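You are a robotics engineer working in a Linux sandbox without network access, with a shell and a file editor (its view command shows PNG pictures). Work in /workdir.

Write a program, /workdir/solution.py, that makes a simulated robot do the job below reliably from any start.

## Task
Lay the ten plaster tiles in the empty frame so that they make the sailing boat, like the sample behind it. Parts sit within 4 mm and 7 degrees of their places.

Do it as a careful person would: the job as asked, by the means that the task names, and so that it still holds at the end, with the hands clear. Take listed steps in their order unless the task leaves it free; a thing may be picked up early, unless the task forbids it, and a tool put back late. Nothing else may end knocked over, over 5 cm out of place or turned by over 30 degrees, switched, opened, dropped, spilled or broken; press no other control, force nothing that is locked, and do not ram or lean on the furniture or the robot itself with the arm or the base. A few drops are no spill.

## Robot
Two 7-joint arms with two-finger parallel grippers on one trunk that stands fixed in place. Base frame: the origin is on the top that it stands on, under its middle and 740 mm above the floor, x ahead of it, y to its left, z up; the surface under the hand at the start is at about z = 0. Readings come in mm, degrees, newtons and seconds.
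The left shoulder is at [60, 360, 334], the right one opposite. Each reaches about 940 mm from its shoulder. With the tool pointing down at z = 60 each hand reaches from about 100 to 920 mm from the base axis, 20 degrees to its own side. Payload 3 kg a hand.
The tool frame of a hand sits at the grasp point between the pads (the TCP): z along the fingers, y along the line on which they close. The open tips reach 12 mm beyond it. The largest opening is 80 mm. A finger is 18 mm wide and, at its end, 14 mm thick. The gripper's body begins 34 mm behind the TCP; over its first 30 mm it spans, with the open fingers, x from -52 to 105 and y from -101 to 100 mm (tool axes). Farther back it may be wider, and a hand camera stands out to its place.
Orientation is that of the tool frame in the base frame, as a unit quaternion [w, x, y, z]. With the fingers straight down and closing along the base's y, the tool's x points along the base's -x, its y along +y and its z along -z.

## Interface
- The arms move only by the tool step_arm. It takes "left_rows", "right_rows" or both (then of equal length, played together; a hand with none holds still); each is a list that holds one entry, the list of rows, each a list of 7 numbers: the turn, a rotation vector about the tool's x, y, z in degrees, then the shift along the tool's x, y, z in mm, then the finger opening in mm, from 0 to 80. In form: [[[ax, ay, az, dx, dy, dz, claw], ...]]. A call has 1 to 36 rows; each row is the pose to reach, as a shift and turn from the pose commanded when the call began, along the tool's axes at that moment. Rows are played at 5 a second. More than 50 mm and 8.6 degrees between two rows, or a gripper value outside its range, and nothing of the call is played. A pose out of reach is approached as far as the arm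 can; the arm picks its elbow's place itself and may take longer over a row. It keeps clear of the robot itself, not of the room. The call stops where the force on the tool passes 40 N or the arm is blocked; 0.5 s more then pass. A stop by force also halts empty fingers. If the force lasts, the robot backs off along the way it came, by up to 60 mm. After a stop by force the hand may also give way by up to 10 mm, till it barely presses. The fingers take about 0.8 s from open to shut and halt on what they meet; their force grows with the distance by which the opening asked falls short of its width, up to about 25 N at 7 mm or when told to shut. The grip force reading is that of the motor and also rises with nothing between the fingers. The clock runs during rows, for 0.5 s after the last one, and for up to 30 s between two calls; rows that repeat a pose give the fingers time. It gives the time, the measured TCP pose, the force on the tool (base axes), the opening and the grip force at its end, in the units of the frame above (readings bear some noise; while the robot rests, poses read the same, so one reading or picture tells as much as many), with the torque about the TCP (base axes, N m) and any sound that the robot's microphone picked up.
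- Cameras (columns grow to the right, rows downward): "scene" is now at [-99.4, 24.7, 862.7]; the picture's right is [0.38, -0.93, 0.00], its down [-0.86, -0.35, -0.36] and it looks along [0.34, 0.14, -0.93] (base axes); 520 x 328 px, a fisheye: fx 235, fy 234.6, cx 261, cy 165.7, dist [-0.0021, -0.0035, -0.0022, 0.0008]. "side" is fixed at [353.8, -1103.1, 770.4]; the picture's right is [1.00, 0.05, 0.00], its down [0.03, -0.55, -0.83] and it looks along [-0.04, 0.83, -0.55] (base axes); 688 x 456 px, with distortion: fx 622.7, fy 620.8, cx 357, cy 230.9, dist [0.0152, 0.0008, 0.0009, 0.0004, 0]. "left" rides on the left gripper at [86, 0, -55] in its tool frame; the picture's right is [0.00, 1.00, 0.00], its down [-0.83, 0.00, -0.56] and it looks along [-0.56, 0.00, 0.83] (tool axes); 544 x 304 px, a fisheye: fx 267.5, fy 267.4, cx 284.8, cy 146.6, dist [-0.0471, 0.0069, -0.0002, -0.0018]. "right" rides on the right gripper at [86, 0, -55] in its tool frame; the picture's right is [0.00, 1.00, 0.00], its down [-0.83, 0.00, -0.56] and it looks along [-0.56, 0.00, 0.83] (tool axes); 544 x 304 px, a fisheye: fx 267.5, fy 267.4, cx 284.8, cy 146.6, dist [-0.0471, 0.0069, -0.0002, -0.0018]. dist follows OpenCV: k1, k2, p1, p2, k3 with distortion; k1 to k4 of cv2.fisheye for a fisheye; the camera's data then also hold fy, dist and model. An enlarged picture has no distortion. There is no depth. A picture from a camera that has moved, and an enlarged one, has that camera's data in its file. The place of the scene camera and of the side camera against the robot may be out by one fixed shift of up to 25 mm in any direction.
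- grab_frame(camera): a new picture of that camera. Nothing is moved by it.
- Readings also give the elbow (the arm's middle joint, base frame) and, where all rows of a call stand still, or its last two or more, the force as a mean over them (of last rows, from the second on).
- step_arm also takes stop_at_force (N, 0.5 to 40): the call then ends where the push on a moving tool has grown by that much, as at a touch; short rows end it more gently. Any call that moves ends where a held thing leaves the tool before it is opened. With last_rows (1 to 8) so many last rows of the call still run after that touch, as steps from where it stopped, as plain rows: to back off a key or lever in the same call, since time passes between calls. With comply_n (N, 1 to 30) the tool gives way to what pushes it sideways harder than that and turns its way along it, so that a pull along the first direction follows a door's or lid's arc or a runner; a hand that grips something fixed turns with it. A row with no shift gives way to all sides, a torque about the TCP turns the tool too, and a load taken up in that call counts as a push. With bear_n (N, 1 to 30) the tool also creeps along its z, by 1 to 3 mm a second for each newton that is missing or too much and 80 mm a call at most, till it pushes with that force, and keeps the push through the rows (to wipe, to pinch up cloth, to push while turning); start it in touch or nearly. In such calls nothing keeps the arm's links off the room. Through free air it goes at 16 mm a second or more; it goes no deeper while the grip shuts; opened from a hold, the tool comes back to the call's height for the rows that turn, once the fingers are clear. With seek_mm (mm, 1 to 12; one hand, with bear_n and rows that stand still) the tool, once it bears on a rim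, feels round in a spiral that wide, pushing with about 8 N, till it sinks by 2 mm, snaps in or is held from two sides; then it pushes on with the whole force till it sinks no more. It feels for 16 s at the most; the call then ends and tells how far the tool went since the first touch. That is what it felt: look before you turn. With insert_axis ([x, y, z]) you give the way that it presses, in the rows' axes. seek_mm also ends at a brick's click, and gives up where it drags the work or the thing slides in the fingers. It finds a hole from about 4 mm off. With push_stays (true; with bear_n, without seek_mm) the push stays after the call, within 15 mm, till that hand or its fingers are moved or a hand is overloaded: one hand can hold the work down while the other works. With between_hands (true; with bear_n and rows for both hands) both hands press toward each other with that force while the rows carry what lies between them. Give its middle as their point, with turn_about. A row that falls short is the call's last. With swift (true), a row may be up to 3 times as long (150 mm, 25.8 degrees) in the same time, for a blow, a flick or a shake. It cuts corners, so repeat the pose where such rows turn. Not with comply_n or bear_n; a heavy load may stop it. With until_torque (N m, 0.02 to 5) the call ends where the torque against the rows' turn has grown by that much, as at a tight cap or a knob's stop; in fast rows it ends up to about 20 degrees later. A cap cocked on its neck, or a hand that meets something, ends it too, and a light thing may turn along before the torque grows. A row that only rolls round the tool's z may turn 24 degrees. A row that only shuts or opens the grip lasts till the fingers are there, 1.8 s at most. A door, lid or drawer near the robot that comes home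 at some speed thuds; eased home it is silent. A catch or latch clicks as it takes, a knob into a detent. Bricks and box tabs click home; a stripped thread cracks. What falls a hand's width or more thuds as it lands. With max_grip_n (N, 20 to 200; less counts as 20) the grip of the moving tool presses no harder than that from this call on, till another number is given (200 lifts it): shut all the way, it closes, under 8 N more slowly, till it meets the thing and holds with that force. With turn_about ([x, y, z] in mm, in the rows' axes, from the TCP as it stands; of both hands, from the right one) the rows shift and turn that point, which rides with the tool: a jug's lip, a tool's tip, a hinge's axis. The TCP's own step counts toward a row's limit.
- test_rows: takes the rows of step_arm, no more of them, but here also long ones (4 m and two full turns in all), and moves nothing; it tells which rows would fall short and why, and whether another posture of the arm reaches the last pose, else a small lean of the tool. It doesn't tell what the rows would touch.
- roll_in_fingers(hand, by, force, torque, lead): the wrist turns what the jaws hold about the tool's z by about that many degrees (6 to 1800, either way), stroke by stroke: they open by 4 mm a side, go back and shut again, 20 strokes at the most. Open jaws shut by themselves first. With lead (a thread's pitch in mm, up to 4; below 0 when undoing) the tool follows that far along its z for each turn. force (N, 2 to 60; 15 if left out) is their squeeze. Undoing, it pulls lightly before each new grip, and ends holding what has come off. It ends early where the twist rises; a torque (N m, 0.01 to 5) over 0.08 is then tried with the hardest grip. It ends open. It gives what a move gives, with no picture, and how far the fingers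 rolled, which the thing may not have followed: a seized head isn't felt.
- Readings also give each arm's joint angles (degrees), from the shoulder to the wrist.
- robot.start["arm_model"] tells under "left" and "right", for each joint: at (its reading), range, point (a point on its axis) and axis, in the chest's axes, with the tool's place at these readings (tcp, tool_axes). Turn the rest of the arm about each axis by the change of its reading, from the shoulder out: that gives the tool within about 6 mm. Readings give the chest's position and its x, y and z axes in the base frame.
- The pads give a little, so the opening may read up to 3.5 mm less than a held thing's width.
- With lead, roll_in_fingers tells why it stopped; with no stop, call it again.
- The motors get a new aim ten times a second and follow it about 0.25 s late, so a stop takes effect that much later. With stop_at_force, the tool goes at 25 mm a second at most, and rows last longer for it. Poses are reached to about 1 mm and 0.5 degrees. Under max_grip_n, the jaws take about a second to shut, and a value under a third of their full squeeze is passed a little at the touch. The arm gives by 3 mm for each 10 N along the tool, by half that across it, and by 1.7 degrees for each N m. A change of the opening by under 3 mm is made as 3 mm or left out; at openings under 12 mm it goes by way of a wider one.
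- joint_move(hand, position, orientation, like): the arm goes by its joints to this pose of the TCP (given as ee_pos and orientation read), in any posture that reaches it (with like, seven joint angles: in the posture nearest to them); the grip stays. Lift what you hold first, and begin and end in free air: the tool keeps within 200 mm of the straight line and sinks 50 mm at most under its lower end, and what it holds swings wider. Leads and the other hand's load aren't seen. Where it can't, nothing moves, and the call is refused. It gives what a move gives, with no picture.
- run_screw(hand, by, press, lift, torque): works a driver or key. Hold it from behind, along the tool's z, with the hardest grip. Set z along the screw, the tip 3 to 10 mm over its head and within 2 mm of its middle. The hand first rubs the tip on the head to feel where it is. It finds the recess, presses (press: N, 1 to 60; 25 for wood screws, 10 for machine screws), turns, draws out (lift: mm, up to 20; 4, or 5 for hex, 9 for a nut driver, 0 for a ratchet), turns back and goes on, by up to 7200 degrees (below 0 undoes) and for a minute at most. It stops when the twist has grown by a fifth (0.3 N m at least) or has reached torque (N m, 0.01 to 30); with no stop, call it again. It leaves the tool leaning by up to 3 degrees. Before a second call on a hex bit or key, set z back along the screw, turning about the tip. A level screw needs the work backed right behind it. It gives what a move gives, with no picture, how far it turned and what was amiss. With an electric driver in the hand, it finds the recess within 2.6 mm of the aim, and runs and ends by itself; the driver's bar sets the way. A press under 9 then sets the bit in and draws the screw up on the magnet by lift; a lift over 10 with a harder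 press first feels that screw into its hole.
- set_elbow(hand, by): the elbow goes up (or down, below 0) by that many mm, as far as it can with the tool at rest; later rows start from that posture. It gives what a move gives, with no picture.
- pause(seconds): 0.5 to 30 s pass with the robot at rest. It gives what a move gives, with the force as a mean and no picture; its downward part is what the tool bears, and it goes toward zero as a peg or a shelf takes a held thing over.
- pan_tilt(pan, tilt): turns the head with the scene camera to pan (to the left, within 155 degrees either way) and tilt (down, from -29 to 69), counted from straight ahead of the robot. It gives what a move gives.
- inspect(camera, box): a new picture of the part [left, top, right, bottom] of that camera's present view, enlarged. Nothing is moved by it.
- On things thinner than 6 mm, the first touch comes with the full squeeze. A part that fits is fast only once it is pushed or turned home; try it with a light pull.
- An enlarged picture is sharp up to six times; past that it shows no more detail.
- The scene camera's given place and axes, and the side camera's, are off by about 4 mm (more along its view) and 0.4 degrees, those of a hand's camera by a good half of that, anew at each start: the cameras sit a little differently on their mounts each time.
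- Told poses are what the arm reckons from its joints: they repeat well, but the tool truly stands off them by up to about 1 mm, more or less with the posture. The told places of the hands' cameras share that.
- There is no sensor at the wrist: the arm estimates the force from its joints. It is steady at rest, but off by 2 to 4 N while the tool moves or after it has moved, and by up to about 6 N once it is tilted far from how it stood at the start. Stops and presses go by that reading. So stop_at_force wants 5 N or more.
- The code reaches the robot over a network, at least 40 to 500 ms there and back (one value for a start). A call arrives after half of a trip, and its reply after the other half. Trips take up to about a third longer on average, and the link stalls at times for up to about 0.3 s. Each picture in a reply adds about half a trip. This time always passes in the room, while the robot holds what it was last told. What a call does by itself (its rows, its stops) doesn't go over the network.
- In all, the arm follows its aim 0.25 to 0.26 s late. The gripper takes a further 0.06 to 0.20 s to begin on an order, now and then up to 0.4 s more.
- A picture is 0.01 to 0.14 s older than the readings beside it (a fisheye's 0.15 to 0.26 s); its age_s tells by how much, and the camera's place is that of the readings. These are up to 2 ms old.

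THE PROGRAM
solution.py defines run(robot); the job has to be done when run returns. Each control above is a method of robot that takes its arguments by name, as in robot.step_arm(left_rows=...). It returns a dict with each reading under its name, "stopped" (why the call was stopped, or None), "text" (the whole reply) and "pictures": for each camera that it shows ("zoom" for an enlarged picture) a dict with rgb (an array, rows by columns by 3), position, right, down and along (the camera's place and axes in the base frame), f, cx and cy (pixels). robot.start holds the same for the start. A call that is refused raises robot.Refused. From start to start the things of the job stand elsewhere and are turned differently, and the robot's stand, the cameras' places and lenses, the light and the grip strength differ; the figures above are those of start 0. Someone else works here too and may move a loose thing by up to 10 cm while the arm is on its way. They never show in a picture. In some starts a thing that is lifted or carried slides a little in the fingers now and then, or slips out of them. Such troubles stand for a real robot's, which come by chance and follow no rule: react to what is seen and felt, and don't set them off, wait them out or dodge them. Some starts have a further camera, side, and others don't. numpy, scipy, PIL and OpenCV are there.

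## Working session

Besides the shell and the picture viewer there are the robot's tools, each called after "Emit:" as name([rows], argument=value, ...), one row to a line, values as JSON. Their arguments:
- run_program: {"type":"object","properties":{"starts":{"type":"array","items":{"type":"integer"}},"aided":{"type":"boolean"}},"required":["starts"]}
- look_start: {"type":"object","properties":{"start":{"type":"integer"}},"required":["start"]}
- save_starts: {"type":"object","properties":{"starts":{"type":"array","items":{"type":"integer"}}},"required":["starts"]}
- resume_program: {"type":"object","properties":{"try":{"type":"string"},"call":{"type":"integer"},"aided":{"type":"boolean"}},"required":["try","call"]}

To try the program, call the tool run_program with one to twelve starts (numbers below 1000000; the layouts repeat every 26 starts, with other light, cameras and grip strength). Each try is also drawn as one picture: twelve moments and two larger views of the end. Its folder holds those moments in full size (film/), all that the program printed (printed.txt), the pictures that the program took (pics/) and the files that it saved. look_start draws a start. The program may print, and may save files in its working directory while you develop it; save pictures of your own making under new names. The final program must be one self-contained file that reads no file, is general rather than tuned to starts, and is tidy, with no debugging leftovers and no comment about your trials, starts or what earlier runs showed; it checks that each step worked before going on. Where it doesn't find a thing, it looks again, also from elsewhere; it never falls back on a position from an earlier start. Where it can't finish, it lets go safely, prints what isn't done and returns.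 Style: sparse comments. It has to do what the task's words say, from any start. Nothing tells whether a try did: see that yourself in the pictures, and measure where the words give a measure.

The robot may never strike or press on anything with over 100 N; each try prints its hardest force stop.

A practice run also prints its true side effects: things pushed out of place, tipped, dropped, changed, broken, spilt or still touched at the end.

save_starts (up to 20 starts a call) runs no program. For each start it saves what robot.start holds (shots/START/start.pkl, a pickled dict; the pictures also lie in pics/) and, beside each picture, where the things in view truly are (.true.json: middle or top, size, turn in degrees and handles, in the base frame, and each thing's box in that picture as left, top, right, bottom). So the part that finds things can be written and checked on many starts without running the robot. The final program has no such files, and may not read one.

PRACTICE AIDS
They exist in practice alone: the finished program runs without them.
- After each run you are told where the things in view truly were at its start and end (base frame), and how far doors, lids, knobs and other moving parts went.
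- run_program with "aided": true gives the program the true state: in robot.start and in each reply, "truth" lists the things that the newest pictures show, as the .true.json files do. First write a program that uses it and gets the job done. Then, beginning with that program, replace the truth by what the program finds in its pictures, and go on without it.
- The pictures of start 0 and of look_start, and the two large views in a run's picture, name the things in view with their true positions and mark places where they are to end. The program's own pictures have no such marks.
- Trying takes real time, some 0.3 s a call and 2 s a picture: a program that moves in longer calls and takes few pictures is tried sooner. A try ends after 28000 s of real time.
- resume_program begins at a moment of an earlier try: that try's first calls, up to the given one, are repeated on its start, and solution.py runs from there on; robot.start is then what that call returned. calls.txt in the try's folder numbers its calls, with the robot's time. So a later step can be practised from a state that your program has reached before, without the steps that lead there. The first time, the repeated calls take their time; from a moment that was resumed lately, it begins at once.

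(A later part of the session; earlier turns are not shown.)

```bash
cd /workdir && cat src/p5_job.py; cat dev/tail.py; cat ed.py
```

```text
# ---------------------------------------------------------------- the job

# Outer tiles first, so that each finds an open side.
ORDER = [TILES[i] for i in (0, 1, 2, 5, 6, 3, 7, 4, 9, 8)]
GRIPPED, SLID = (1.5, 3, 0.3, 0.3, 0.3, 5), (0.4, 0.7, 2.5, 0.5, 4, 1.5)


def hover(T):
    return level(T, max(LIFT, T[2, 3] + 30 + 50 * np.sin(np.radians(tilt_of(T)))))


class Job:
    def __init__(self, robot):
        self.arms = Arms(robot)
        self.table, self.room = Table(self.arms), self.arms.room
        self.hand = self.tile = self.grip = None
        self.held = self.gripped = self.origin = self.width = None
        self.failed = Counter()

    # Choosing how to move a tile.

    def stances(self, tile, T, grips):
        """The hands and grips that can take a tile at this pose or set it down there, each with its awkwardness."""
        found = {}
        for hand, grip in product(HANDS, grips):
            planner = Planner(self.room, hand, grip.load)
            strain = planner.ease(T @ grip.T) if self.failed[tile, hand, grip] < 2 else np.inf
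            if strain < np.inf:
                strain += planner.ease(hover(T) @ grip.T)
            if strain < np.inf:
                found[hand, grip] = (strain / 2 + grip.flaw + 2 * self.failed[tile, hand, grip]
                                     + max(0, 2.5 - self.crowding(tile, grip, T)))
        return found

    def crowding(self, tile, grip, T):
        """How far the fingers stay from what stands higher than their tips."""
        fingers, tips = grip.fingers(T, 2.5), T[2, 3] + SLAB
        things = [outline_at(at, other.knob if at[2, 3] + SLAB < tips + 1 else other.outline)
                  for other, at in self.table.places().items() if other is not tile and at[2, 3] + RELIEF > tips]
        if tips < RIM:
            things.append(outline_at(self.table.frame, FRAME_OUT))
        return min((gap_between(fingers, thing) for thing in things), default=99)

    def carries(self, tile, offers, tries=8):
        """The best of the offers (awkwardness, hand, grip, target) for which there is a way."""
        found = []
        for strain, hand, grip, target in sorted(offers, key=lambda m: m[0])[:tries]:
            A, B = hover(self.table.loose[tile]) @ grip.T, hover(target) @ grip.T
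            cost, stops = Planner(self.room, hand, grip.load).route(A, B)
            if stops is not None:
                found.append((strain + cost / 200 + 0.7 * (hand != self.hand), hand, grip, stops[0], target))
            if len(found) == 2:
                break
        return min(found, key=lambda m: m[0])[1:] if found else None

    def home_stances(self, tile):
        """How the tile can be laid; a leaning hand serves only where an upright one has too little room."""
        home = self.table.frame @ tile.home
        for grips in (firm_grips(tile), fetching_grips(tile)):
            found = self.stances(tile, home, [grip for grip in grips if grip.holds and self.crowding(tile, grip, home) > -1.5])
            if min(found.values(), default=np.inf) < 6:
                break
        return dict(sorted(found.items(), key=lambda m: m[1])[:20])

    def ways_home(self, tile, T, places):
        home, picks = self.table.frame @ tile.home, self.stances(tile, T, {grip for _, grip in places})
        return [(picks[way] + places[way] - way[1].flaw, *way, home) for way in places if way in picks]

    def ways_aside(self, tile, xy, picks, places):
        offers = []
        for turn in (0, 45, -45, 90, -90):
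            spot = flat(*xy, yaw_of(self.table.loose[tile]) + turn)
            onward = min((m[0] for m in self.ways_home(tile, spot, places)), default=np.inf) + abs(turn) / 90
            offers += [(strain + onward + Planner(self.room, hand, grip.load).ease(spot @ grip.T), hand, grip, spot)
                       for (hand, grip), strain in picks if onward < np.inf]
        return [offer for offer in offers if offer[0] < np.inf]

    def free_spots(self, tile, near):
        others = [outline_at(T, other.outline) for other, T in self.table.loose.items() if other is not tile]
        others.append(outline_at(self.table.frame, FRAME_OUT))
        spots = np.array(list(product(range(190, 471, 35), range(-315, 316, 35))), float)
        spots = spots[np.min([outside(poly, spots) for poly in others], 0) > max(tile.size, 45) + 12]
        spots = spots[self.room.distance(at_height(spots, 60)) > 110]
        return spots[np.argsort(np.linalg.norm(spots - near[:2, 3], axis=1) + 0.8 * np.abs(spots[:, 1]))]

    def plan(self, tile):
        """Hand, grip, posture and target for the tile's next move: home, or a spot from where it can go home."""
        self.table.update_room(tile)
        T = self.table.loose[tile]
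        blocked = any(self.table.on_frame(other, at) and offset(at, self.table.frame @ tile.home)[0] < tile.size + other.size
                      for other, at in self.table.loose.items() if other is not tile)
        places = self.home_stances(tile)
        way = None if blocked else self.carries(tile, self.ways_home(tile, T, places))
        if way or blocked and not self.table.on_frame(tile, T):
            return way
        picks = sorted(self.stances(tile, T, fetching_grips(tile)).items(), key=lambda m: m[1])
        for some in (picks[:4], picks[4:32:4]):
            for xy in self.free_spots(tile, T)[:36:3] if some else ():
                way = self.carries(tile, self.ways_aside(tile, xy, some, places), 4)
                if way:
                    return way

    def seats(self):
        """Where on the frame the tile has most room to go down, and where it then leaves most room for the rest."""
        tile, laid = self.tile, self.table.laid
        shifts = np.array(list(product(np.arange(-4, 4.1, 0.2), repeat=2)))
        outline, far = outline_at(tile.home, tile.outline), np.linalg.norm(shifts, axis=1)
        gaps = [-outside(FRAME_IN, outline + shifts[:, None]).max(1)]
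        gaps += [gap_between(outline, outline_at(T, other.outline), shifts) for other, T in laid.items()]
        room = np.min(gaps, 0)
        wanted = sum(np.exp(-gap_between(outline, outline_at(other.home, other.outline), shifts).clip(0) / 1.5)
                     for other in TILES if other is not tile and other not in laid)
        seat = shifts[np.argmin(wanted + 0.03 * far ** 2 + 5 * np.maximum(0, 0.3 - room) + np.maximum(0, far - 1.8))]
        entry = shifts[np.argmax(np.minimum(room, 3) - 0.08 * np.linalg.norm(shifts - seat, axis=1))]
        note('seats', entry, seat, room[np.abs(shifts - entry).sum(1).argmin()], room[np.abs(shifts - seat).sum(1).argmin()])
        return entry, seat

    # Moving a tile.

    def lying(self):
        return self.arms.at(self.hand) @ self.held

    def shift(self, *poses, **options):
        """Short moves of the held tile."""
        reached = self.arms.step(self.hand, *[T @ np.linalg.inv(self.held) for T in poses], **options)
        self.check_grip()
        return reached

    def check_grip(self):
        if self.arms.gap(self.hand) < self.width - 6:
            place, self.held = level(self.lying()), None
            raise Lost(f'the {self.tile.name} slipped out', place)

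    def pick(self):
        arms, hand, tile, grip = self.arms, self.hand, self.tile, self.grip
        T = self.origin = self.table.loose[tile]
        G = T @ grip.T
        opening = grip.width + 5 + 2 * np.clip(self.crowding(tile, grip, T), 0.5, 8.5)
        if not arms.step(hand, raised(G, hover(T)[2, 3] - T[2, 3] - 8), T @ pose((0, 0, 15)) @ grip.T, opening=opening):
            raise Trouble('the hand did not get to the tile')
        # The fingers come close before the last bit, so that they pass over the slab's edge.
        arms.step(hand, raised(G, 2.5), pace=5, stop_at_force=8)
        if offset(G, arms.at(hand))[0] > 5:
            raise Trouble('the fingers met something')
        arms.step(hand, opening=min(opening, grip.width + 5))
        arms.step(hand, G, pace=1.5, stop_at_force=8)
        arms.jaws(hand, 0)
        self.width = arms.gap(hand)
        note('grip', self.width, grip.width, untwist(np.linalg.inv(G) @ arms.at(hand)), arms.now[hand + '_contact_force'])
        if not grip.least - 7 < self.width < grip.width + 5:
            raise Trouble('the fingers did not close on the relief')
        view, blind, guesses = arms.close_up(hand, around(T, tile.size + 8)), self.table.blind(T, tile), [T]
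        if not grip.holds or abs(self.width - grip.width) > 4:
            chart = Chart(view, T[:2, 3] - 100, T[:2, 3] + 100, 1.0, blind)
            guesses += [guess for _, guess in chart.match(tile, T[:2, 3], yaw_of(T), 9, 80, T[2, 3])]
        found = [fit([view], tile, guess, GRIPPED, (3, 1.5, 0.8), blind, grip.pinch) for guess in guesses]
        seen, share, doubt = max(found, key=lambda m: m[1])
        note('gripped', share, untwist(np.linalg.inv(T @ grip.pinch) @ seen @ grip.pinch), doubt, len(found))
        seen = seen if share > 0.5 else T
        self.held = self.gripped = np.linalg.inv(arms.at(hand)) @ seen
        del self.table.loose[tile]
        self.shift(raised(seen, 16), raised(hover(seen), 1), pace=15)

    def sight(self):
        """Measure how the tile sits in the fingers now; it may have slid down and tipped. Tells whether it can be laid."""
        arms, hand, pinch = self.arms, self.hand, self.grip.pinch
        self.check_grip()
        T, found = arms.at(hand) @ self.gripped, []
        view = arms.close_up(hand, around(T, self.tile.size + 10))
        for turn, drop, tip in product((0, -7, 7), (0, 3, 6, 9), (0, -6, 6, -13, 13)):
            guess = raised(T @ pinch @ twist(np.array([0, 0, 0, 0, tip, turn])) @ np.linalg.inv(pinch), -drop)
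            seen, share, _ = fit([view], self.tile, guess, SLID, (2.5, 1.5, 0.8), pinch=pinch)
            slid = np.abs(untwist(np.linalg.inv(T @ pinch) @ seen @ pinch)[[2, 4, 5]])
            found.append((share - slid @ (0.008, 0.004, 0.007), 0.52 if (slid < (1.5, 2.5, 3)).all() else 0.7, seen))
            if found[0][0] > 0.88:
                break
        score, needed, seen = max(found, key=lambda m: m[0])
        note('held', score, needed, untwist(np.linalg.inv(T @ pinch) @ seen @ pinch), 'h0', found[0][0])
        if score > needed:
            self.held = np.linalg.inv(arms.at(hand)) @ seen
        return view, score > needed and tilt_of(np.linalg.inv(T) @ seen) < 8

    def carry_to(self, T):
        self.table.update_room()
        load = carry(self.held, at_height(self.tile.outline, 0))
        try:
            self.arms.travel(self.hand, hover(T) @ np.linalg.inv(self.held), load=load)
        finally:
            self.shift(rest=2)

    def release(self):
        arms, hand = self.arms, self.hand
        arms.jaws(hand, self.width + 6)
        self.held = None
        arms.step(hand, raised(arms.aim[hand], 14), pace=7, rest=0)
        arms.rise(hand, 85, opening=80)

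    def set_down(self, spot):
        self.carry_to(spot)
        self.sight()
        self.shift(raised(spot, LIFT - 5), raised(spot, 42))
        self.shift(raised(spot, -0.3), pace=5, stop_at_force=8)
        if self.lying()[2, 3] > 9:
            self.shift(hover(spot))
            raise NoWay('the spot is taken')
        self.table.loose[self.tile] = spot
        self.release()

    def insert(self):
        table, tile = self.table, self.tile

        def above(xy, z):
            return table.frame @ pose((*xy, z)) @ tile.home

        def measure():
            view, seen = self.sight()
            moved = table.follow_frame(self.hand, view, tile.solids(self.lying()))
            if not seen:
                raise Trouble('the tile is not seen in the fingers')
            return moved

        for _ in range(3):
            self.carry_to(table.frame @ tile.home)
            if measure() < 4:
                break
        else:
            raise Lost('the frame is not seen steadily')
        entry, seat = self.seats()
        for aside in ((0, 0), (0, 0), (1.2, 0), (-1.2, 0)):
            self.shift(above(entry, 30), above(entry, 18), pace=12, rest=2)
            if measure() > 4:
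                self.shift(hover(self.lying()))
                raise Lost('the frame has moved')
            way = entry + rot(2, self.grip.yaw)[:2, :2] @ aside
            self.shift(above(way, 17), above(way, 1.5), pace=4, stop_at_force=9)
            depth = (np.linalg.inv(above(way, 0)) @ self.lying())[2, 3]
            note('down', depth, untwist(np.linalg.inv(above(way, 0)) @ self.lying()), self.arms.now[self.hand + '_contact_force'])
            if depth < 6:
                self.shift(above(seat, max(1.2, depth - 1)), above(seat, max(0.4, depth - 2.5)), pace=1.5)
                note('seated', untwist(np.linalg.inv(above(seat, 0)) @ self.lying()), self.arms.now[self.hand + '_contact_force'])
                table.laid[tile] = pose((*seat, 0)) @ tile.home
                return self.release()
            if depth > SLAB + 2:
                break
        self.shift(hover(self.lying()))
        raise Blocked(f'the {tile.name} does not go in', table.frame)

    def move(self, posture, target):
        arms, table, hand, tile = self.arms, self.table, self.hand, self.tile
        arms.travel(hand, hover(table.loose[tile]) @ self.grip.T, posture)
        arms.step(hand, opening=80)
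        if table.look_at(hand, tile) > 6:
            return
        self.pick()
        if target[2, 3] < FLOOR / 2:
            return self.set_down(level(target @ self.grip.T @ self.held))
        self.insert()
        view = table.from_frame(hand, arms.close_up(hand, around(table.frame, 140)))
        if tile not in table.check([view], list(table.laid), 0.75):
            table.inspect([tile])

    def advance(self):
        """Make the next move; tiles that lie astray on the frame come first, the topmost before the others."""
        loose = self.table.loose
        tiles = [tile for tile in ORDER if tile in loose]
        for tile in sorted(tiles, key=lambda tile: -loose[tile][2, 3] - self.table.on_frame(tile, loose[tile])):
            way = self.plan(tile)
            if way:
                self.tile, (self.hand, self.grip, posture, target) = tile, way
                note('plan', tile.name, self.hand, self.grip.yaw, key_of(self.grip.T)[4], posture, target[:3, 3])
                try:
                    return self.move(posture, target)
                except Trouble as trouble:
                    self.failed[tile, self.hand, self.grip] += type(trouble) is not Lost
                    raise
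            note('no plan', tile.name)
        self.failed.clear()
        raise Trouble('no tile can be taken')

    def free_hands(self):
        """Set down what is held and bring the hands up."""
        arms, table = self.arms, self.table
        if self.held is not None:
            self.shift(rest=3)
            self.shift(hover(self.lying()) if self.lying()[2, 3] < LIFT - 8 else self.lying())
            spots = [flat(*xy, yaw_of(T)) for xy in self.free_spots(self.tile, self.lying())[:6] for T in (self.lying(), self.origin)]
            for spot in [level(self.origin)] * (not table.on_frame(self.tile, self.origin, 15)) + spots:
                try:
                    return self.set_down(spot)
                except NoWay:
                    continue
            place = level(self.lying())
            self.shift(place, pace=5, stop_at_force=8)
            self.release()
            raise Lost(f'the {self.tile.name} was put down where it was', place)
        for hand in HANDS:
            if arms.at(hand)[2, 3] < 65:
                arms.jaws(hand, arms.gap(hand) + 6)
                arms.rise(hand, 85)

    def work(self):
        """Move tiles until all are seen to sit right; tells whether that came about."""
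        table, troubles, lost, surveyed = self.table, Counter(), None, False
        for _ in range(60):
            try:
                self.free_hands()
                if not surveyed:
                    table.survey()
                    surveyed = True
                if isinstance(lost, Blocked):
                    table.inspect(TILES)
                if lost and lost.place is None:
                    table.find_frame(table.scene_views())
                if table.missing() and (lost or not table.loose or not self.tile):
                    table.search(lost and lost.place)
                lost = None
                if table.loose:
                    self.advance()
                elif table.missing():
                    raise Trouble('a tile is not in sight')
                else:
                    table.inspect(TILES)
                    return True
            except Exception as trouble:
                note('TROUBLE', trouble, '' if isinstance(trouble, Trouble) else _tb.format_exc())
                print(f'Setback: {trouble}.')
                lost = trouble if isinstance(trouble, Lost) else lost
                troubles[str(trouble)] += 1
                if troubles[str(trouble)] == 8:
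                    break
        return False

    def finish(self):
        for _ in range(3):
            try:
                self.free_hands()
                for hand in HANDS:
                    self.arms.park(hand)
                return
            except Exception as trouble:
                print(f'The hands are not yet back at the sides: {trouble}.')


def run(robot):
    job = Job(robot)
    done = job.work()
    job.finish()
    left = [tile.name for tile in TILES if tile not in job.table.laid]
    print('All ten tiles are laid.' if done else 'Not laid: ' + ', '.join(left) + '.' if left else 'The last check is not done.')


import time as _time, traceback as _tb
np.set_printoptions(precision=2, suppress=True, linewidth=220)
_log = None
_state = {'n': 0, 'pics': 0, 't': 0}
def note(*a):
    global _log
    if _log is None: _log = open('log.txt', 'w')
    print(f"[{_state['n']} p{_state['pics']} {_state['t']:.0f}s]", *[round(float(v), 2) if isinstance(v, (float, np.floating)) else v for v in a], file=_log, flush=True)
class _Spy:
    def __init__(s, r): s._r = r; s.start = r.start; s.Refused = r.Refused
    def __getattr__(s, name):
        def call(**k):
            _state['n'] += 1
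            try: r = getattr(s._r, name)(**k)
            except s.Refused as e:
                note('REFUSED', name, e); raise
            _state['pics'] += len(r.get('pictures') or {}); _state['t'] = r.get('time', _state['t'])
            if r.get('stopped'): note('STOPPED', name, r['stopped'][:110])
            if 'sound' in r or 'thud' in r['text']: note('SOUND', r.get('sound'), r['text'][-200:])
            if name == 'joint_move':
                d = np.abs(np.array(r[k['hand'] + '_joint angles']) - k['like']).max()
                if d > 15: note('posture off', np.array(r[k['hand'] + '_joint angles']), np.array(k['like']))
            return r
        return call
import pickle as _pk
_fits = []
_fit = fit
def fit(views, thing, T0, spread, reaches=(3, 1.5, 0.8), blind=(), pinch=None, feet=True):
    r = _fit(views, thing, T0, spread, reaches, blind, pinch, feet)
    if views[0].eye[2] < 400:
        _fits.append(dict(n=_state['n'], views=[(v.told, v.T, v.f, v.centre) for v in views], vb=[list(v.blind) for v in views], thing=TILES.index(thing) if thing in TILES else -1,
                          T0=T0, spread=spread, reaches=reaches, blind=list(blind), aloft=pinch is not None, pinch=pinch, feet=feet, out=r))
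    return r
_run = run
def run(robot):
    try: _run(_Spy(robot))
    except Exception:
        note(_tb.format_exc()); print(_tb.format_exc()[-200:])
    _pk.dump(_fits, open('fits.pkl', 'wb'))
def sub(f,*pairs):
    s=open(f).read()
    for a,b in pairs:
        assert s.count(a)==1,(f,a,s.count(a))
        s=s.replace(a,b)
    open(f,'w').write(s)
def between(f,a,b):
    s=open(f).read(); i=s.index(a); return s[i:s.index(b,i)]
P0,P1,P2,P3,P4,P5=['src/'+n for n in ('p0_parts.py','p1_vision.py','p2_plan.py','p3_arms.py','p4_survey.py','p5_job.py')]
```

```bash
cd /workdir && cat src/p2_plan.py src/p3_arms.py
```

```text
# ---------------------------------------------------------------- the arms and their paths

HANDS = ('left', 'right')
OTHER = {'left': 'right', 'right': 'left'}
MIRROR = {'left': np.array([1, -1, 1.0]), 'right': np.ones(3)}
SHOULDER = np.array([60, -360, 334.0])
LINKS = np.array([(0, 0, 0), (0, 0, 0), (82.5, 0, 316), (-82.5, 0, 384), (0, 0, 0), (-88, 0, 0), (0, 0, 207)])
LOWEST, HIGHEST = np.array([-140, -99, -164, 6, -84, -33, -209]), np.array([140, 99, 164, 174, 84, 179, 119])
PARKED = np.array([0, -35, 0, 115, 0, 100, 0.0])
DOWN = pose(R=np.diag([-1.0, 1, -1]))
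MARGIN = 12.0

# The arm as balls: link, place on it, radius. Link 7 is the tool.
BALLS = np.array([
    (0, 0, -80, 0, 56), (0, 0, -30, 0, 60), (0, 0, -20, -70, 58), (0, 0, 0, -120, 58), (0, 0, 0, -170, 60),
    (1, 0, 30, 0, 58), (1, 0, 80, 0, 56), (1, 0, 20, 70, 56), (1, 0, 0, 120, 56), (1, 0, 0, 170, 56),
    (2, 0, 0, 216, 58), (2, 30, 20, 270, 55), (2, 82, 60, 316, 53), (2, 82, 20, 316, 54),
    (3, 0, -20, 0, 54), (3, 0, -60, 0, 53), (3, -50, -20, 35, 54), (3, -82, 0, 95, 56),
    (4, 0, 0, -230, 55), (4, 0, 45, -180, 45), (4, 0, 75, -130, 35), (4, 0, 88, -75, 35), (4, 0, 82, 0, 48),
    (4, 0, 30, 0, 48), (5, 0, -5, 0, 48), (5, -44, 0, 0, 48), (5, -88, 0, -35, 46), (5, -88, 0, 15, 46),
    (7, 0, 0, -137, 46), (7, 0, -58, -122, 30), (7, 0, 55, -110, 26),
    *[(7, 0, y, z, r) for y in (-80, -50, 50, 80) for z, r in ((-88, 28), (-56, 25))],
    (7, 0, -38, -8, 14), (7, 0, 0, -8, 14), (7, 0, 38, -8, 14), (7, 0, 0, -60, 52), (7, 86, 0, -55, 22)], float)
BALL_LINK, BALL_SIZE = BALLS[:, 0].astype(int), BALLS[:, 4]
FIXTURES = [(pose(), rosette(6, 52, 52), 0, 90), (pose((8, 0, 0)), rect(68, 30), 60, 120),
            (pose((12, 0, 0), rot(1, -6.8)), rosette(4, 27, 27), 0, 900),
            *[(flat(60, y, 0), rosette(16, 98, 98), 0, 150) for y in (-360, 360)]]


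def tool(x, y, z, yaw, lean=0.0):
    """The tool pointing down; a lean tips it about the line on which the fingers close."""
    return flat(x, y, yaw, z) @ pose(R=rot(1, lean)) @ DOWN


def key_of(T):
    return np.r_[T[:3, 3], np.degrees([np.arctan2(-T[0, 1], T[1, 1]), np.arctan2(T[2, 0], -T[2, 2])])]


def chain(q):
    R, p, links = np.eye(3), np.broadcast_to(SHOULDER, q.shape[:-1] + (3,)), []
    for i in range(7):
        R = R @ rot(1 if i % 2 else 2, q[..., i])
        links.append((p, R))
        p = p + R @ LINKS[i]
    return links + [(p, R)]


def forward(hand, q):
    p, R = chain(q)[-1]
    return p * MIRROR[hand], R * np.outer(MIRROR[hand], MIRROR[hand])


def balls(hand, q):
    out = np.empty(q.shape[:-1] + (len(BALLS), 3))
    for i, (p, R) in enumerate(chain(q)):
        out[..., BALL_LINK == i, :] = p[..., None, :] + BALLS[BALL_LINK == i, 1:4] @ np.swapaxes(R, -1, -2)
    return out * MIRROR[hand]


def postures(hand, T):
    """Joint angles that reach a pose, for a grid of angles of the last joint."""
    j7 = np.arange(-204, 115, 2.0)
    p, R = T[:3, 3] * MIRROR[hand], T[:3, :3] * np.outer(MIRROR[hand], MIRROR[hand])
    R6 = R @ rot(2, -j7)
    V = p - R @ LINKS[6] - R6 @ LINKS[5] - SHOULDER
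    upper, fore = np.linalg.norm(LINKS[2:4], axis=1)
    bend = np.arctan2(np.abs(LINKS[2:4, 0]), LINKS[2:4, 2]).sum()
    with np.errstate(invalid='ignore'):
        j4 = np.degrees(np.arccos(((V * V).sum(1) - upper ** 2 - fore ** 2) / (2 * upper * fore)) + bend)
        V4, V6 = rot(1, -j4) @ LINKS[2] + LINKS[3], np.einsum('nij,ni->nj', R6, V)
        j5 = np.degrees(np.arcsin(-V6[:, 1] / V4[:, 0]))
    j6 = wrap(np.degrees(np.arctan2(V4[:, 0] * np.cos(np.radians(j5)), V4[:, 2]) - np.arctan2(V6[:, 0], V6[:, 2])))
    R3 = R6 @ rot(1, -j6) @ rot(2, -j5) @ rot(1, -j4)
    j1, j3 = np.degrees([np.arctan2(R3[:, 1, 2], R3[:, 0, 2]), np.arctan2(R3[:, 2, 1], -R3[:, 2, 0])])
    j2 = np.degrees(np.arccos(np.clip(R3[:, 2, 2], -1, 1)))
    q = np.vstack([np.c_[j1, j2, j3, j4, j5, j6, j7], np.c_[wrap(j1 + 180), -j2, wrap(j3 + 180), j4, j5, j6, j7]])
    return q[((q > LOWEST + 4) & (q < HIGHEST - 4)).all(1)]


def distances(a, b):
    """How far postures lie apart; with the upper arm upright, the first and third joint trade at little cost."""
    trade = np.subtract.outer(a[:, 0] - a[:, 2], b[:, 0] - b[:, 2]) ** 2 / 2
    free = 1 - np.clip(np.maximum.outer(np.abs(a[:, 1]), np.abs(b[:, 1])) / 8, 0.4, 1) ** 2
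    return np.sqrt(np.maximum(0, cdist(a, b, 'sqeuclidean') - free * trade))


class Room:
    """What the arms have to keep clear of. They stay over the part of the table that the work takes up."""

    def __init__(self):
        self.limit = np.array([720.0, 510.0])
        self.solids = list(FIXTURES)
        self.low = []

    def distance(self, P):
        return np.min([distance_to(solid, P) for solid in self.solids] + [(self.limit - P[..., :2]).min(-1)], 0)

    def headroom(self, P):
        return np.min([distance_to(solid, P) for solid in self.low if P[:, 2].min() < 75] + [P[:, 2] + 8], 0)


class Planner:
    """Paths for one arm while the other is parked; load holds the corners of what it carries, in tool axes."""

    def __init__(self, room, hand, load=(), other=PARKED):
        self.room, self.hand, self.load = room, hand, np.reshape(load, (-1, 3))
        self.other = balls(OTHER[hand], other)

    def clearance(self, q):
        B, (p, R) = balls(self.hand, q), forward(self.hand, q)
        moving, root, tip = BALL_LINK >= 2, BALL_LINK <= 2, BALL_LINK >= 5
        P, size = B[:, moving], BALL_SIZE[moving]
        others = (cdist(P.reshape(-1, 3), self.other) - BALL_SIZE).min(1).reshape(P.shape[:2])
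        own = np.linalg.norm(B[:, root, None] - B[:, None, tip], axis=-1) - BALL_SIZE[root, None] - BALL_SIZE[tip]
        # The elbow folds less far when the forearm's bulge faces the shoulder.
        fold = MARGIN + 8 * (163 + np.clip((q[:, 4] + 60) / 3, 0, 8) - q[:, 3])
        return np.min([(np.minimum(self.room.distance(P), others) - size).min(1), own.min((1, 2)), fold,
                       (B[..., 2] - BALL_SIZE - 45)[:, BALL_LINK < 7].min(1), self.room.headroom(B[:, -1]) - 13,
                       self.room.distance(p[:, None] + self.load @ np.swapaxes(R, 1, 2)).min(1, initial=999) + 15], 0)

    def options(self, T, margin=MARGIN):
        """Free postures at a pose, and how awkward each is."""
        q = postures(self.hand, T)
        if not len(q):
            return q, np.zeros(0)
        clear, slack = self.clearance(q), np.minimum(q - LOWEST, HIGHEST - q)
        strain = (np.maximum(0, 1 - slack / 20) ** 2).sum(1) * 2 + np.maximum(0, 1 - clear / 60) ** 2 * 3
        strain += (q[:, 4] / 90) ** 2 + (q[:, 2] / 90) ** 2 + np.maximum(0, 1 - q[:, 3] / 60) * 5
        strain += np.maximum(0, 22 - clear) / 5
        return q[clear > margin], strain[clear > margin]

    def ease(self, T):
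        return self.options(T)[1].min(initial=np.inf)

    def courses(self, a, b):
        """Tool paths between two keys (x, y, z, yaw, lean), the likeliest first."""
        vias = [(a[:3] + b[:3]) / 2, (*a[:2], b[2]), (*b[:2], a[2]),
                *product((230, 310, 390), (-480, -340, -200, -70, 70, 200, 340, 480), {a[2], b[2]})]
        if not len(self.load):
            vias += [(*b[:2], 260), (*a[:2], 260)]
        body = np.vstack([BALLS[BALL_LINK == 7, 1:], np.c_[self.load, np.zeros(len(self.load))]])
        short = wrap(b[3] - a[3])
        for turn in (short, short - np.copysign(360, short)):
            change, found = np.array([turn, b[4] - a[4]]), []
            for via, (first, last) in product(vias, ((0.5, 0.5), (0, 1), (0, 0), (1, 1))):
                ends = np.array([a, *[(*p, *(a[3:] + k * change)) for p, k in ((via, first), (via, last), (b[:3], 1))]])
                counts = np.ceil(np.linalg.norm(np.diff(ends, axis=0) / (25, 25, 25, 10, 6), axis=1)).astype(int)
                keys = np.vstack([a] + [np.linspace(u, v, n + 1)[1:] for u, v, n in zip(ends, ends[1:], counts)])
                radius = np.linalg.norm(keys[:, :2] - (SHOULDER * MIRROR[self.hand])[:2], axis=1)
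                found.append((len(keys) + np.maximum(0, 310 - radius).sum() / 15, keys))
            tried = 0
            for _, keys in sorted(found, key=lambda m: m[0]):
                P = keys[:, None, :3] + body[:, :3] @ DOWN[:3, :3] @ rot(1, -keys[:, 4]) @ rot(2, -keys[:, 3])
                clear = (self.room.distance(P) - body[:, 3]).min(1)
                if clear.min() > min(2 * MARGIN, clear[0] - 1, clear[-1] - 1):
                    tried += 1
                    yield keys
                if tried == 4:
                    break

    def follow(self, keys, start, goal, margin):
        """The cheapest run of postures along a tool path: cost, joint angles."""
        layers = []
        for key in keys:
            layers.append(self.options(tool(*key), margin))
            if not len(layers[-1][0]):
                return np.inf, None
        layers = [layers[0] if start is None else (start[None], np.zeros(1))] + layers
        layers.append(layers[-1] if goal is None else (goal[None], np.zeros(1)))
        q, strain = (np.concatenate(part) for part in zip(*layers))
        bounds = np.cumsum([0] + [len(layer[0]) for layer in layers])
        edges = [(np.full(bounds[1], len(q)), np.arange(bounds[1]), 1 + 100 * strain[:bounds[1]])]
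        for lo, mid, hi in zip(bounds, bounds[1:], bounds[2:]):
            apart = distances(q[lo:mid], q[lo:hi])
            i, j = np.nonzero(apart < 40)
            edges.append((i + lo, j + lo, 1 + apart[i, j] + apart[i, j] ** 2 / 60 + 4 * strain[j + lo]))
        i, j, weight = (np.concatenate(part) for part in zip(*edges))
        cost, before = dijkstra(csr_matrix((weight, (i, j)), shape=(len(q) + 1,) * 2), indices=len(q), return_predecessors=True)
        cost = cost[bounds[-2]:-1] + 100 * strain[bounds[-2]:]
        path = [bounds[-2] + cost.argmin()]
        while 0 <= before[path[-1]] < len(q):
            path.append(before[path[-1]])
        return cost.min(), q[path[::-1]]

    def direct(self, a, b, margin):
        """Whether the joints may run straight from one posture to another."""
        q = np.linspace(a, b, int(np.abs(b - a).max() / 3) + 3)
        p, R = forward(self.hand, q)
        stray = np.linalg.norm(p - np.linspace(p[0], p[-1], len(p)), axis=1).max()
        rise = p[:, 2] - np.linspace(p[0, 2], p[-1, 2], len(p))
        if len(self.load):
            level = (R[:, 2] @ R[0, 2]).min() > np.cos(np.radians(4)) and -3 < rise.min() and rise.max() < 12
        else:
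            level = R[:, 2, 2].max() < -0.75 and p[:, 2].min() > min(p[0, 2], p[-1, 2]) - 8
        return level and stray < 100 and np.abs(b - a).max() < 130 and self.clearance(q).min() > margin

    def sweep(self, a, b):
        """Waypoints that take an empty hand between two postures however it tips on the way, or None."""
        floor = min(70, *forward(self.hand, np.array([a, b]))[0][:, 2]) - 3
        for aside, up, early in product((0, -25, 25), (1, 2, 0, 3), (0, -0.5, 0.5)):
            via = (a + b) / 2 + (aside, -10 * up, 0, -8 * up, 0, 10 * up, early * (b - a)[6])
            q = np.vstack([np.linspace(a, via, 31)[:-1], np.linspace(via, b, 31)])
            clear, (p, R) = self.clearance(q), forward(self.hand, q)
            if clear.min() > min(30, clear[0] - 2, clear[-1] - 2) and p[:, 2].min() > floor and R[:, 2, 2].max() < -0.6:
                return q[::15]

    def route(self, A, B, start=None, goal=None):
        """Cost and joint waypoints from one tool pose to another; either end's posture may be left free."""
        margin = MARGIN if start is None else min(MARGIN, self.clearance(start[None])[0] - 2)
        best = np.inf, None
        for keys in self.courses(key_of(A), key_of(B)):
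            best = min(best, self.follow(keys, start, goal, margin), key=lambda m: m[0])
            if best[0] < 45 * len(keys) + 150:
                break
        cost, q = best
        if cost == np.inf:
            return cost, None
        clear, stops = self.clearance(q), [0]
        while stops[-1] < len(q) - 1:
            i = stops[-1]
            stops.append(next(j for j in range(len(q) - 1, i, -1) if j == i + 1 or
                              self.direct(q[i], q[j], min(35, clear[i:j + 1].min() - 3))))
        return cost, q[stops]


# ---------------------------------------------------------------- grips

TIP, PAD, FINGER = 12.0, 9.0, 14.0
LIFT = 52.0


class Grip:
    """A way to hold a tile by its relief: the tool's pose on the tile, the width held and how unsteady it is."""

    def __init__(self, tile, yaw, lean=0.0):
        self.yaw = yaw
        rim = along_outline(tile.relief, 0.3, 0)[0]

        def jaws(turn):
            x, y = (rim @ rot(2, yaw + turn)[:2, :2]).T
            y = y[np.abs(x) < PAD - 1]
            return y.min(), y.max()

        low, high = jaws(0)
        self.width = high - low
        height = SLAB + 0.9 + TIP * np.cos(np.radians(lean)) + PAD * np.sin(np.radians(abs(lean)))
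        self.T = flat(0, 0, yaw) @ tool(lean / 10, (low + high) / 2, height, 0, lean)
        self.pinch = flat(0, 0, yaw) @ pose((0, (low + high) / 2, 20))
        self.load = carry(np.linalg.inv(self.T), at_height(tile.outline, 0))
        one, two = (np.ptp(jaws(turn)) - self.width for turn in (-7, 7))
        self.holds = min(one, two) > -0.05 or abs(one - two) < 0.6
        # A grip that doesn't hold turns the tile as the fingers close.
        self.least = self.width if self.holds else min(np.ptp(jaws(turn)) for turn in range(-80, 81, 8))
        self.flaw = (min(1.2, max(0, 0.3 - min(one, two)) * 2) + self.width / 30 + abs(lean) / 15
                     + min(1.5, abs(one - two) / 2) * (min(one, two) < 0) + (self.width - self.least) / 12)

    def fingers(self, T, spare):
        """The ground that both fingers cover when they stand off the relief by spare."""
        return outline_at(T @ self.pinch, rect(PAD, self.width / 2 + spare + FINGER))


@lru_cache
def firm_grips(tile):
    kept = []
    for grip in sorted((Grip(tile, yaw) for yaw in range(0, 180, 3)), key=lambda grip: grip.flaw):
        if grip.holds and all(abs(wrap(2 * (grip.yaw - other.yaw))) > 50 for other in kept):
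            kept.append(grip)
    return kept + [Grip(tile, grip.yaw + 180) for grip in kept]


@lru_cache
def fetching_grips(tile):
    """Also slanted and leaning grips, for a tile that lies in a tight place."""
    firm = {(grip.yaw, 0): grip for grip in firm_grips(tile)}
    yaws = sorted({yaw for yaw, _ in firm} | set(range(0, 360, 10)))
    return [firm.get(key) or Grip(tile, *key) for key in product(yaws, (0, -12, 12, -22, 22, -30, 30, -37, 37))]


# ---------------------------------------------------------------- the robot

class Trouble(Exception):
    """A step did not work."""


class NoWay(Trouble):
    """There is no room for a move."""


class Lost(Trouble):
    """A thing has to be found again: a tile that was last known at a place, or else the frame."""

    def __init__(self, text, place=None):
        super().__init__(text)
        self.place = place


class Blocked(Lost):
    """Something lies in the way in the frame."""


class Arms:
    """The robot's readings, moves and pictures."""

    def __init__(self, robot):
        self.robot, self.now, self.room = robot, robot.start, Room()
        self.aim = {hand: self.at(hand) for hand in HANDS}
        self.opening, self.trail = dict.fromkeys(HANDS, 80.0), {hand: [] for hand in HANDS}
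        self.fix = {camera: np.eye(4) for camera in (*HANDS, 'scene')}
        self.lens = {camera: self.picture(camera) for camera in HANDS}
        self.mount = {hand: np.linalg.inv(self.at(hand)) @ self.lens[hand].told for hand in HANDS}

    def at(self, hand):
        w, x, y, z = self.now[hand + '_orientation']
        return pose(self.now[hand + '_ee_pos'], Rotation.from_quat([x, y, z, w]).as_matrix())

    def joints(self, hand):
        return np.array(self.now[hand + '_joint angles'], float)

    def gap(self, hand):
        return self.now[hand + '_finger_gap']

    def planner(self, hand, load=()):
        return Planner(self.room, hand, load, self.joints(OTHER[hand]))

    def step(self, hand, *poses, opening=None, pace=25.0, rest=1, **options):
        """Short straight moves through the poses; tells whether the last one was reached."""
        if opening is not None:
            self.opening[hand] = float(np.clip(opening, 0, 80))
        ends = [np.zeros(6)] + [untwist(np.linalg.inv(self.aim[hand]) @ T) for T in poses]
        rows = []
        for a, b in zip(ends, ends[1:]):
            count = max(np.linalg.norm((b - a)[:3]) / pace, np.linalg.norm((b - a)[3:]) / 6, 1)
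            rows += list(np.linspace(a, b, int(np.ceil(count)) + 1)[1:])
        rows = [[*map(float, np.roll(row, 3)), self.opening[hand]] for row in rows + ends[-1:] * rest]
        if len(rows) > 36:
            raise Trouble('too far for a short move')
        self.now = self.robot.step_arm(**{hand + '_rows': [rows]}, **options)
        self.aim[hand] = self.aim[hand] @ twist(ends[-1])
        short = untwist(np.linalg.inv(self.aim[hand]) @ self.at(hand))
        reached = not self.now['stopped'] and np.linalg.norm(short[:3]) < 2.5 and np.linalg.norm(short[3:]) < 1.5
        if not reached:
            self.aim[hand] = self.at(hand)
        return reached

    def jaws(self, hand, opening):
        self.step(hand, opening=opening, rest=3)

    def rise(self, hand, z, **options):
        return self.step(hand, raised(self.aim[hand], max(0, z - self.aim[hand][2, 3])), **options)

    def swing(self, hand, q, splits=2):
        """Move by the joints; a move that the robot finds no way for is made in parts."""
        T, start = pose(*forward(hand, q)), self.joints(hand)
        x, y, z, w = map(float, Rotation.from_matrix(T[:3, :3]).as_quat())
        try:
            self.now = self.robot.joint_move(hand=hand, position=T[:3, 3].tolist(), orientation=[w, x, y, z], like=q.tolist())
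        except self.robot.Refused:
            note('refused leg', hand, start, q, key_of(self.at(hand)), key_of(T))
            if splits and np.abs(q - start).max() > 20:
                self.swing(hand, (start + q) / 2, splits - 1)
                self.swing(hand, q, splits - 1)
            elif not self.step(hand, T):
                raise Trouble('the arm does not get there')
            return
        self.aim[hand] = T if max(offset(T, self.at(hand))) < 2 and not self.now['stopped'] else self.at(hand)
        if self.now['stopped']:
            raise Trouble(f'the arm was stopped: {self.now["stopped"]}')

    def follow_route(self, hand, T, goal, load=()):
        planner = self.planner(hand, load)
        _, stops = planner.route(self.at(hand), T, self.joints(hand), goal)
        if stops is None and goal is not None and not len(load):
            stops = planner.sweep(self.joints(hand), goal)
        for q in () if stops is None else stops[1:]:
            self.trail[hand].append(self.joints(hand))
            self.swing(hand, q)
        return stops is not None

    def travel(self, hand, T, goal=None, load=()):
        """Go to a pose through free air, with the other arm out of the way."""
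        self.park(OTHER[hand])
        if self.follow_route(hand, T, goal, load):
            return
        if not len(load):
            self.park(hand)
            if self.follow_route(hand, T, goal):
                return
        raise NoWay('there is no free way')

    def park(self, hand):
        """Bring an empty hand up to its side; where there is no way from here, first back the way it came."""
        while np.abs(self.joints(hand) - PARKED).max() > 6:
            if self.planner(hand).direct(self.joints(hand), PARKED, 40):
                self.swing(hand, PARKED)
                break
            if self.follow_route(hand, pose(*forward(hand, PARKED)), PARKED):
                break
            if not self.trail[hand]:
                raise NoWay('there is no free way to the side')
            self.swing(hand, self.trail[hand].pop())
        self.trail[hand].clear()

    def fingers(self, hand):
        """The fingers and the gripper's body, as things that hide the view."""
        T, g = self.at(hand) @ ACROSS, self.gap(hand) / 2
        finger = np.array([(g - 1.5, -36), (g + 28, -36), (g + 16, 13), (g - 1.5, 13)])
        return [(T, finger, -11, 11), (T, finger[::-1] * (-1, 1), -11, 11), (T, rect(104, 33) - (0, 66), -27, 27)]

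    def view(self, camera, picture):
        return View(picture, self.fix[camera], self.fingers(camera) if camera in HANDS else ())

    def picture(self, camera):
        return self.view(camera, self.robot.grab_frame(camera=camera)['pictures'][camera])

    def close_up(self, camera, points):
        """An enlarged picture of the part of the view that holds the points."""
        lens = self.lens[camera]
        if camera in HANDS:
            lens.T = self.at(camera) @ self.mount[camera]
        uv, size = lens.project(points), np.array(lens.rgb.shape[1::-1])
        low = np.clip(uv.min(0), 0, size - 60)
        high = np.clip(uv.max(0), low + 60, size)
        reply = self.robot.inspect(camera=camera, box=[int(v) for v in (*low, *high)])
        return self.view(camera, reply['pictures']['zoom'])


def around(T, radius):
    return np.vstack([at_height(rosette(6, radius, radius) + T[:2, 3], T[2, 3] + z) for z in (0, RELIEF)])
```

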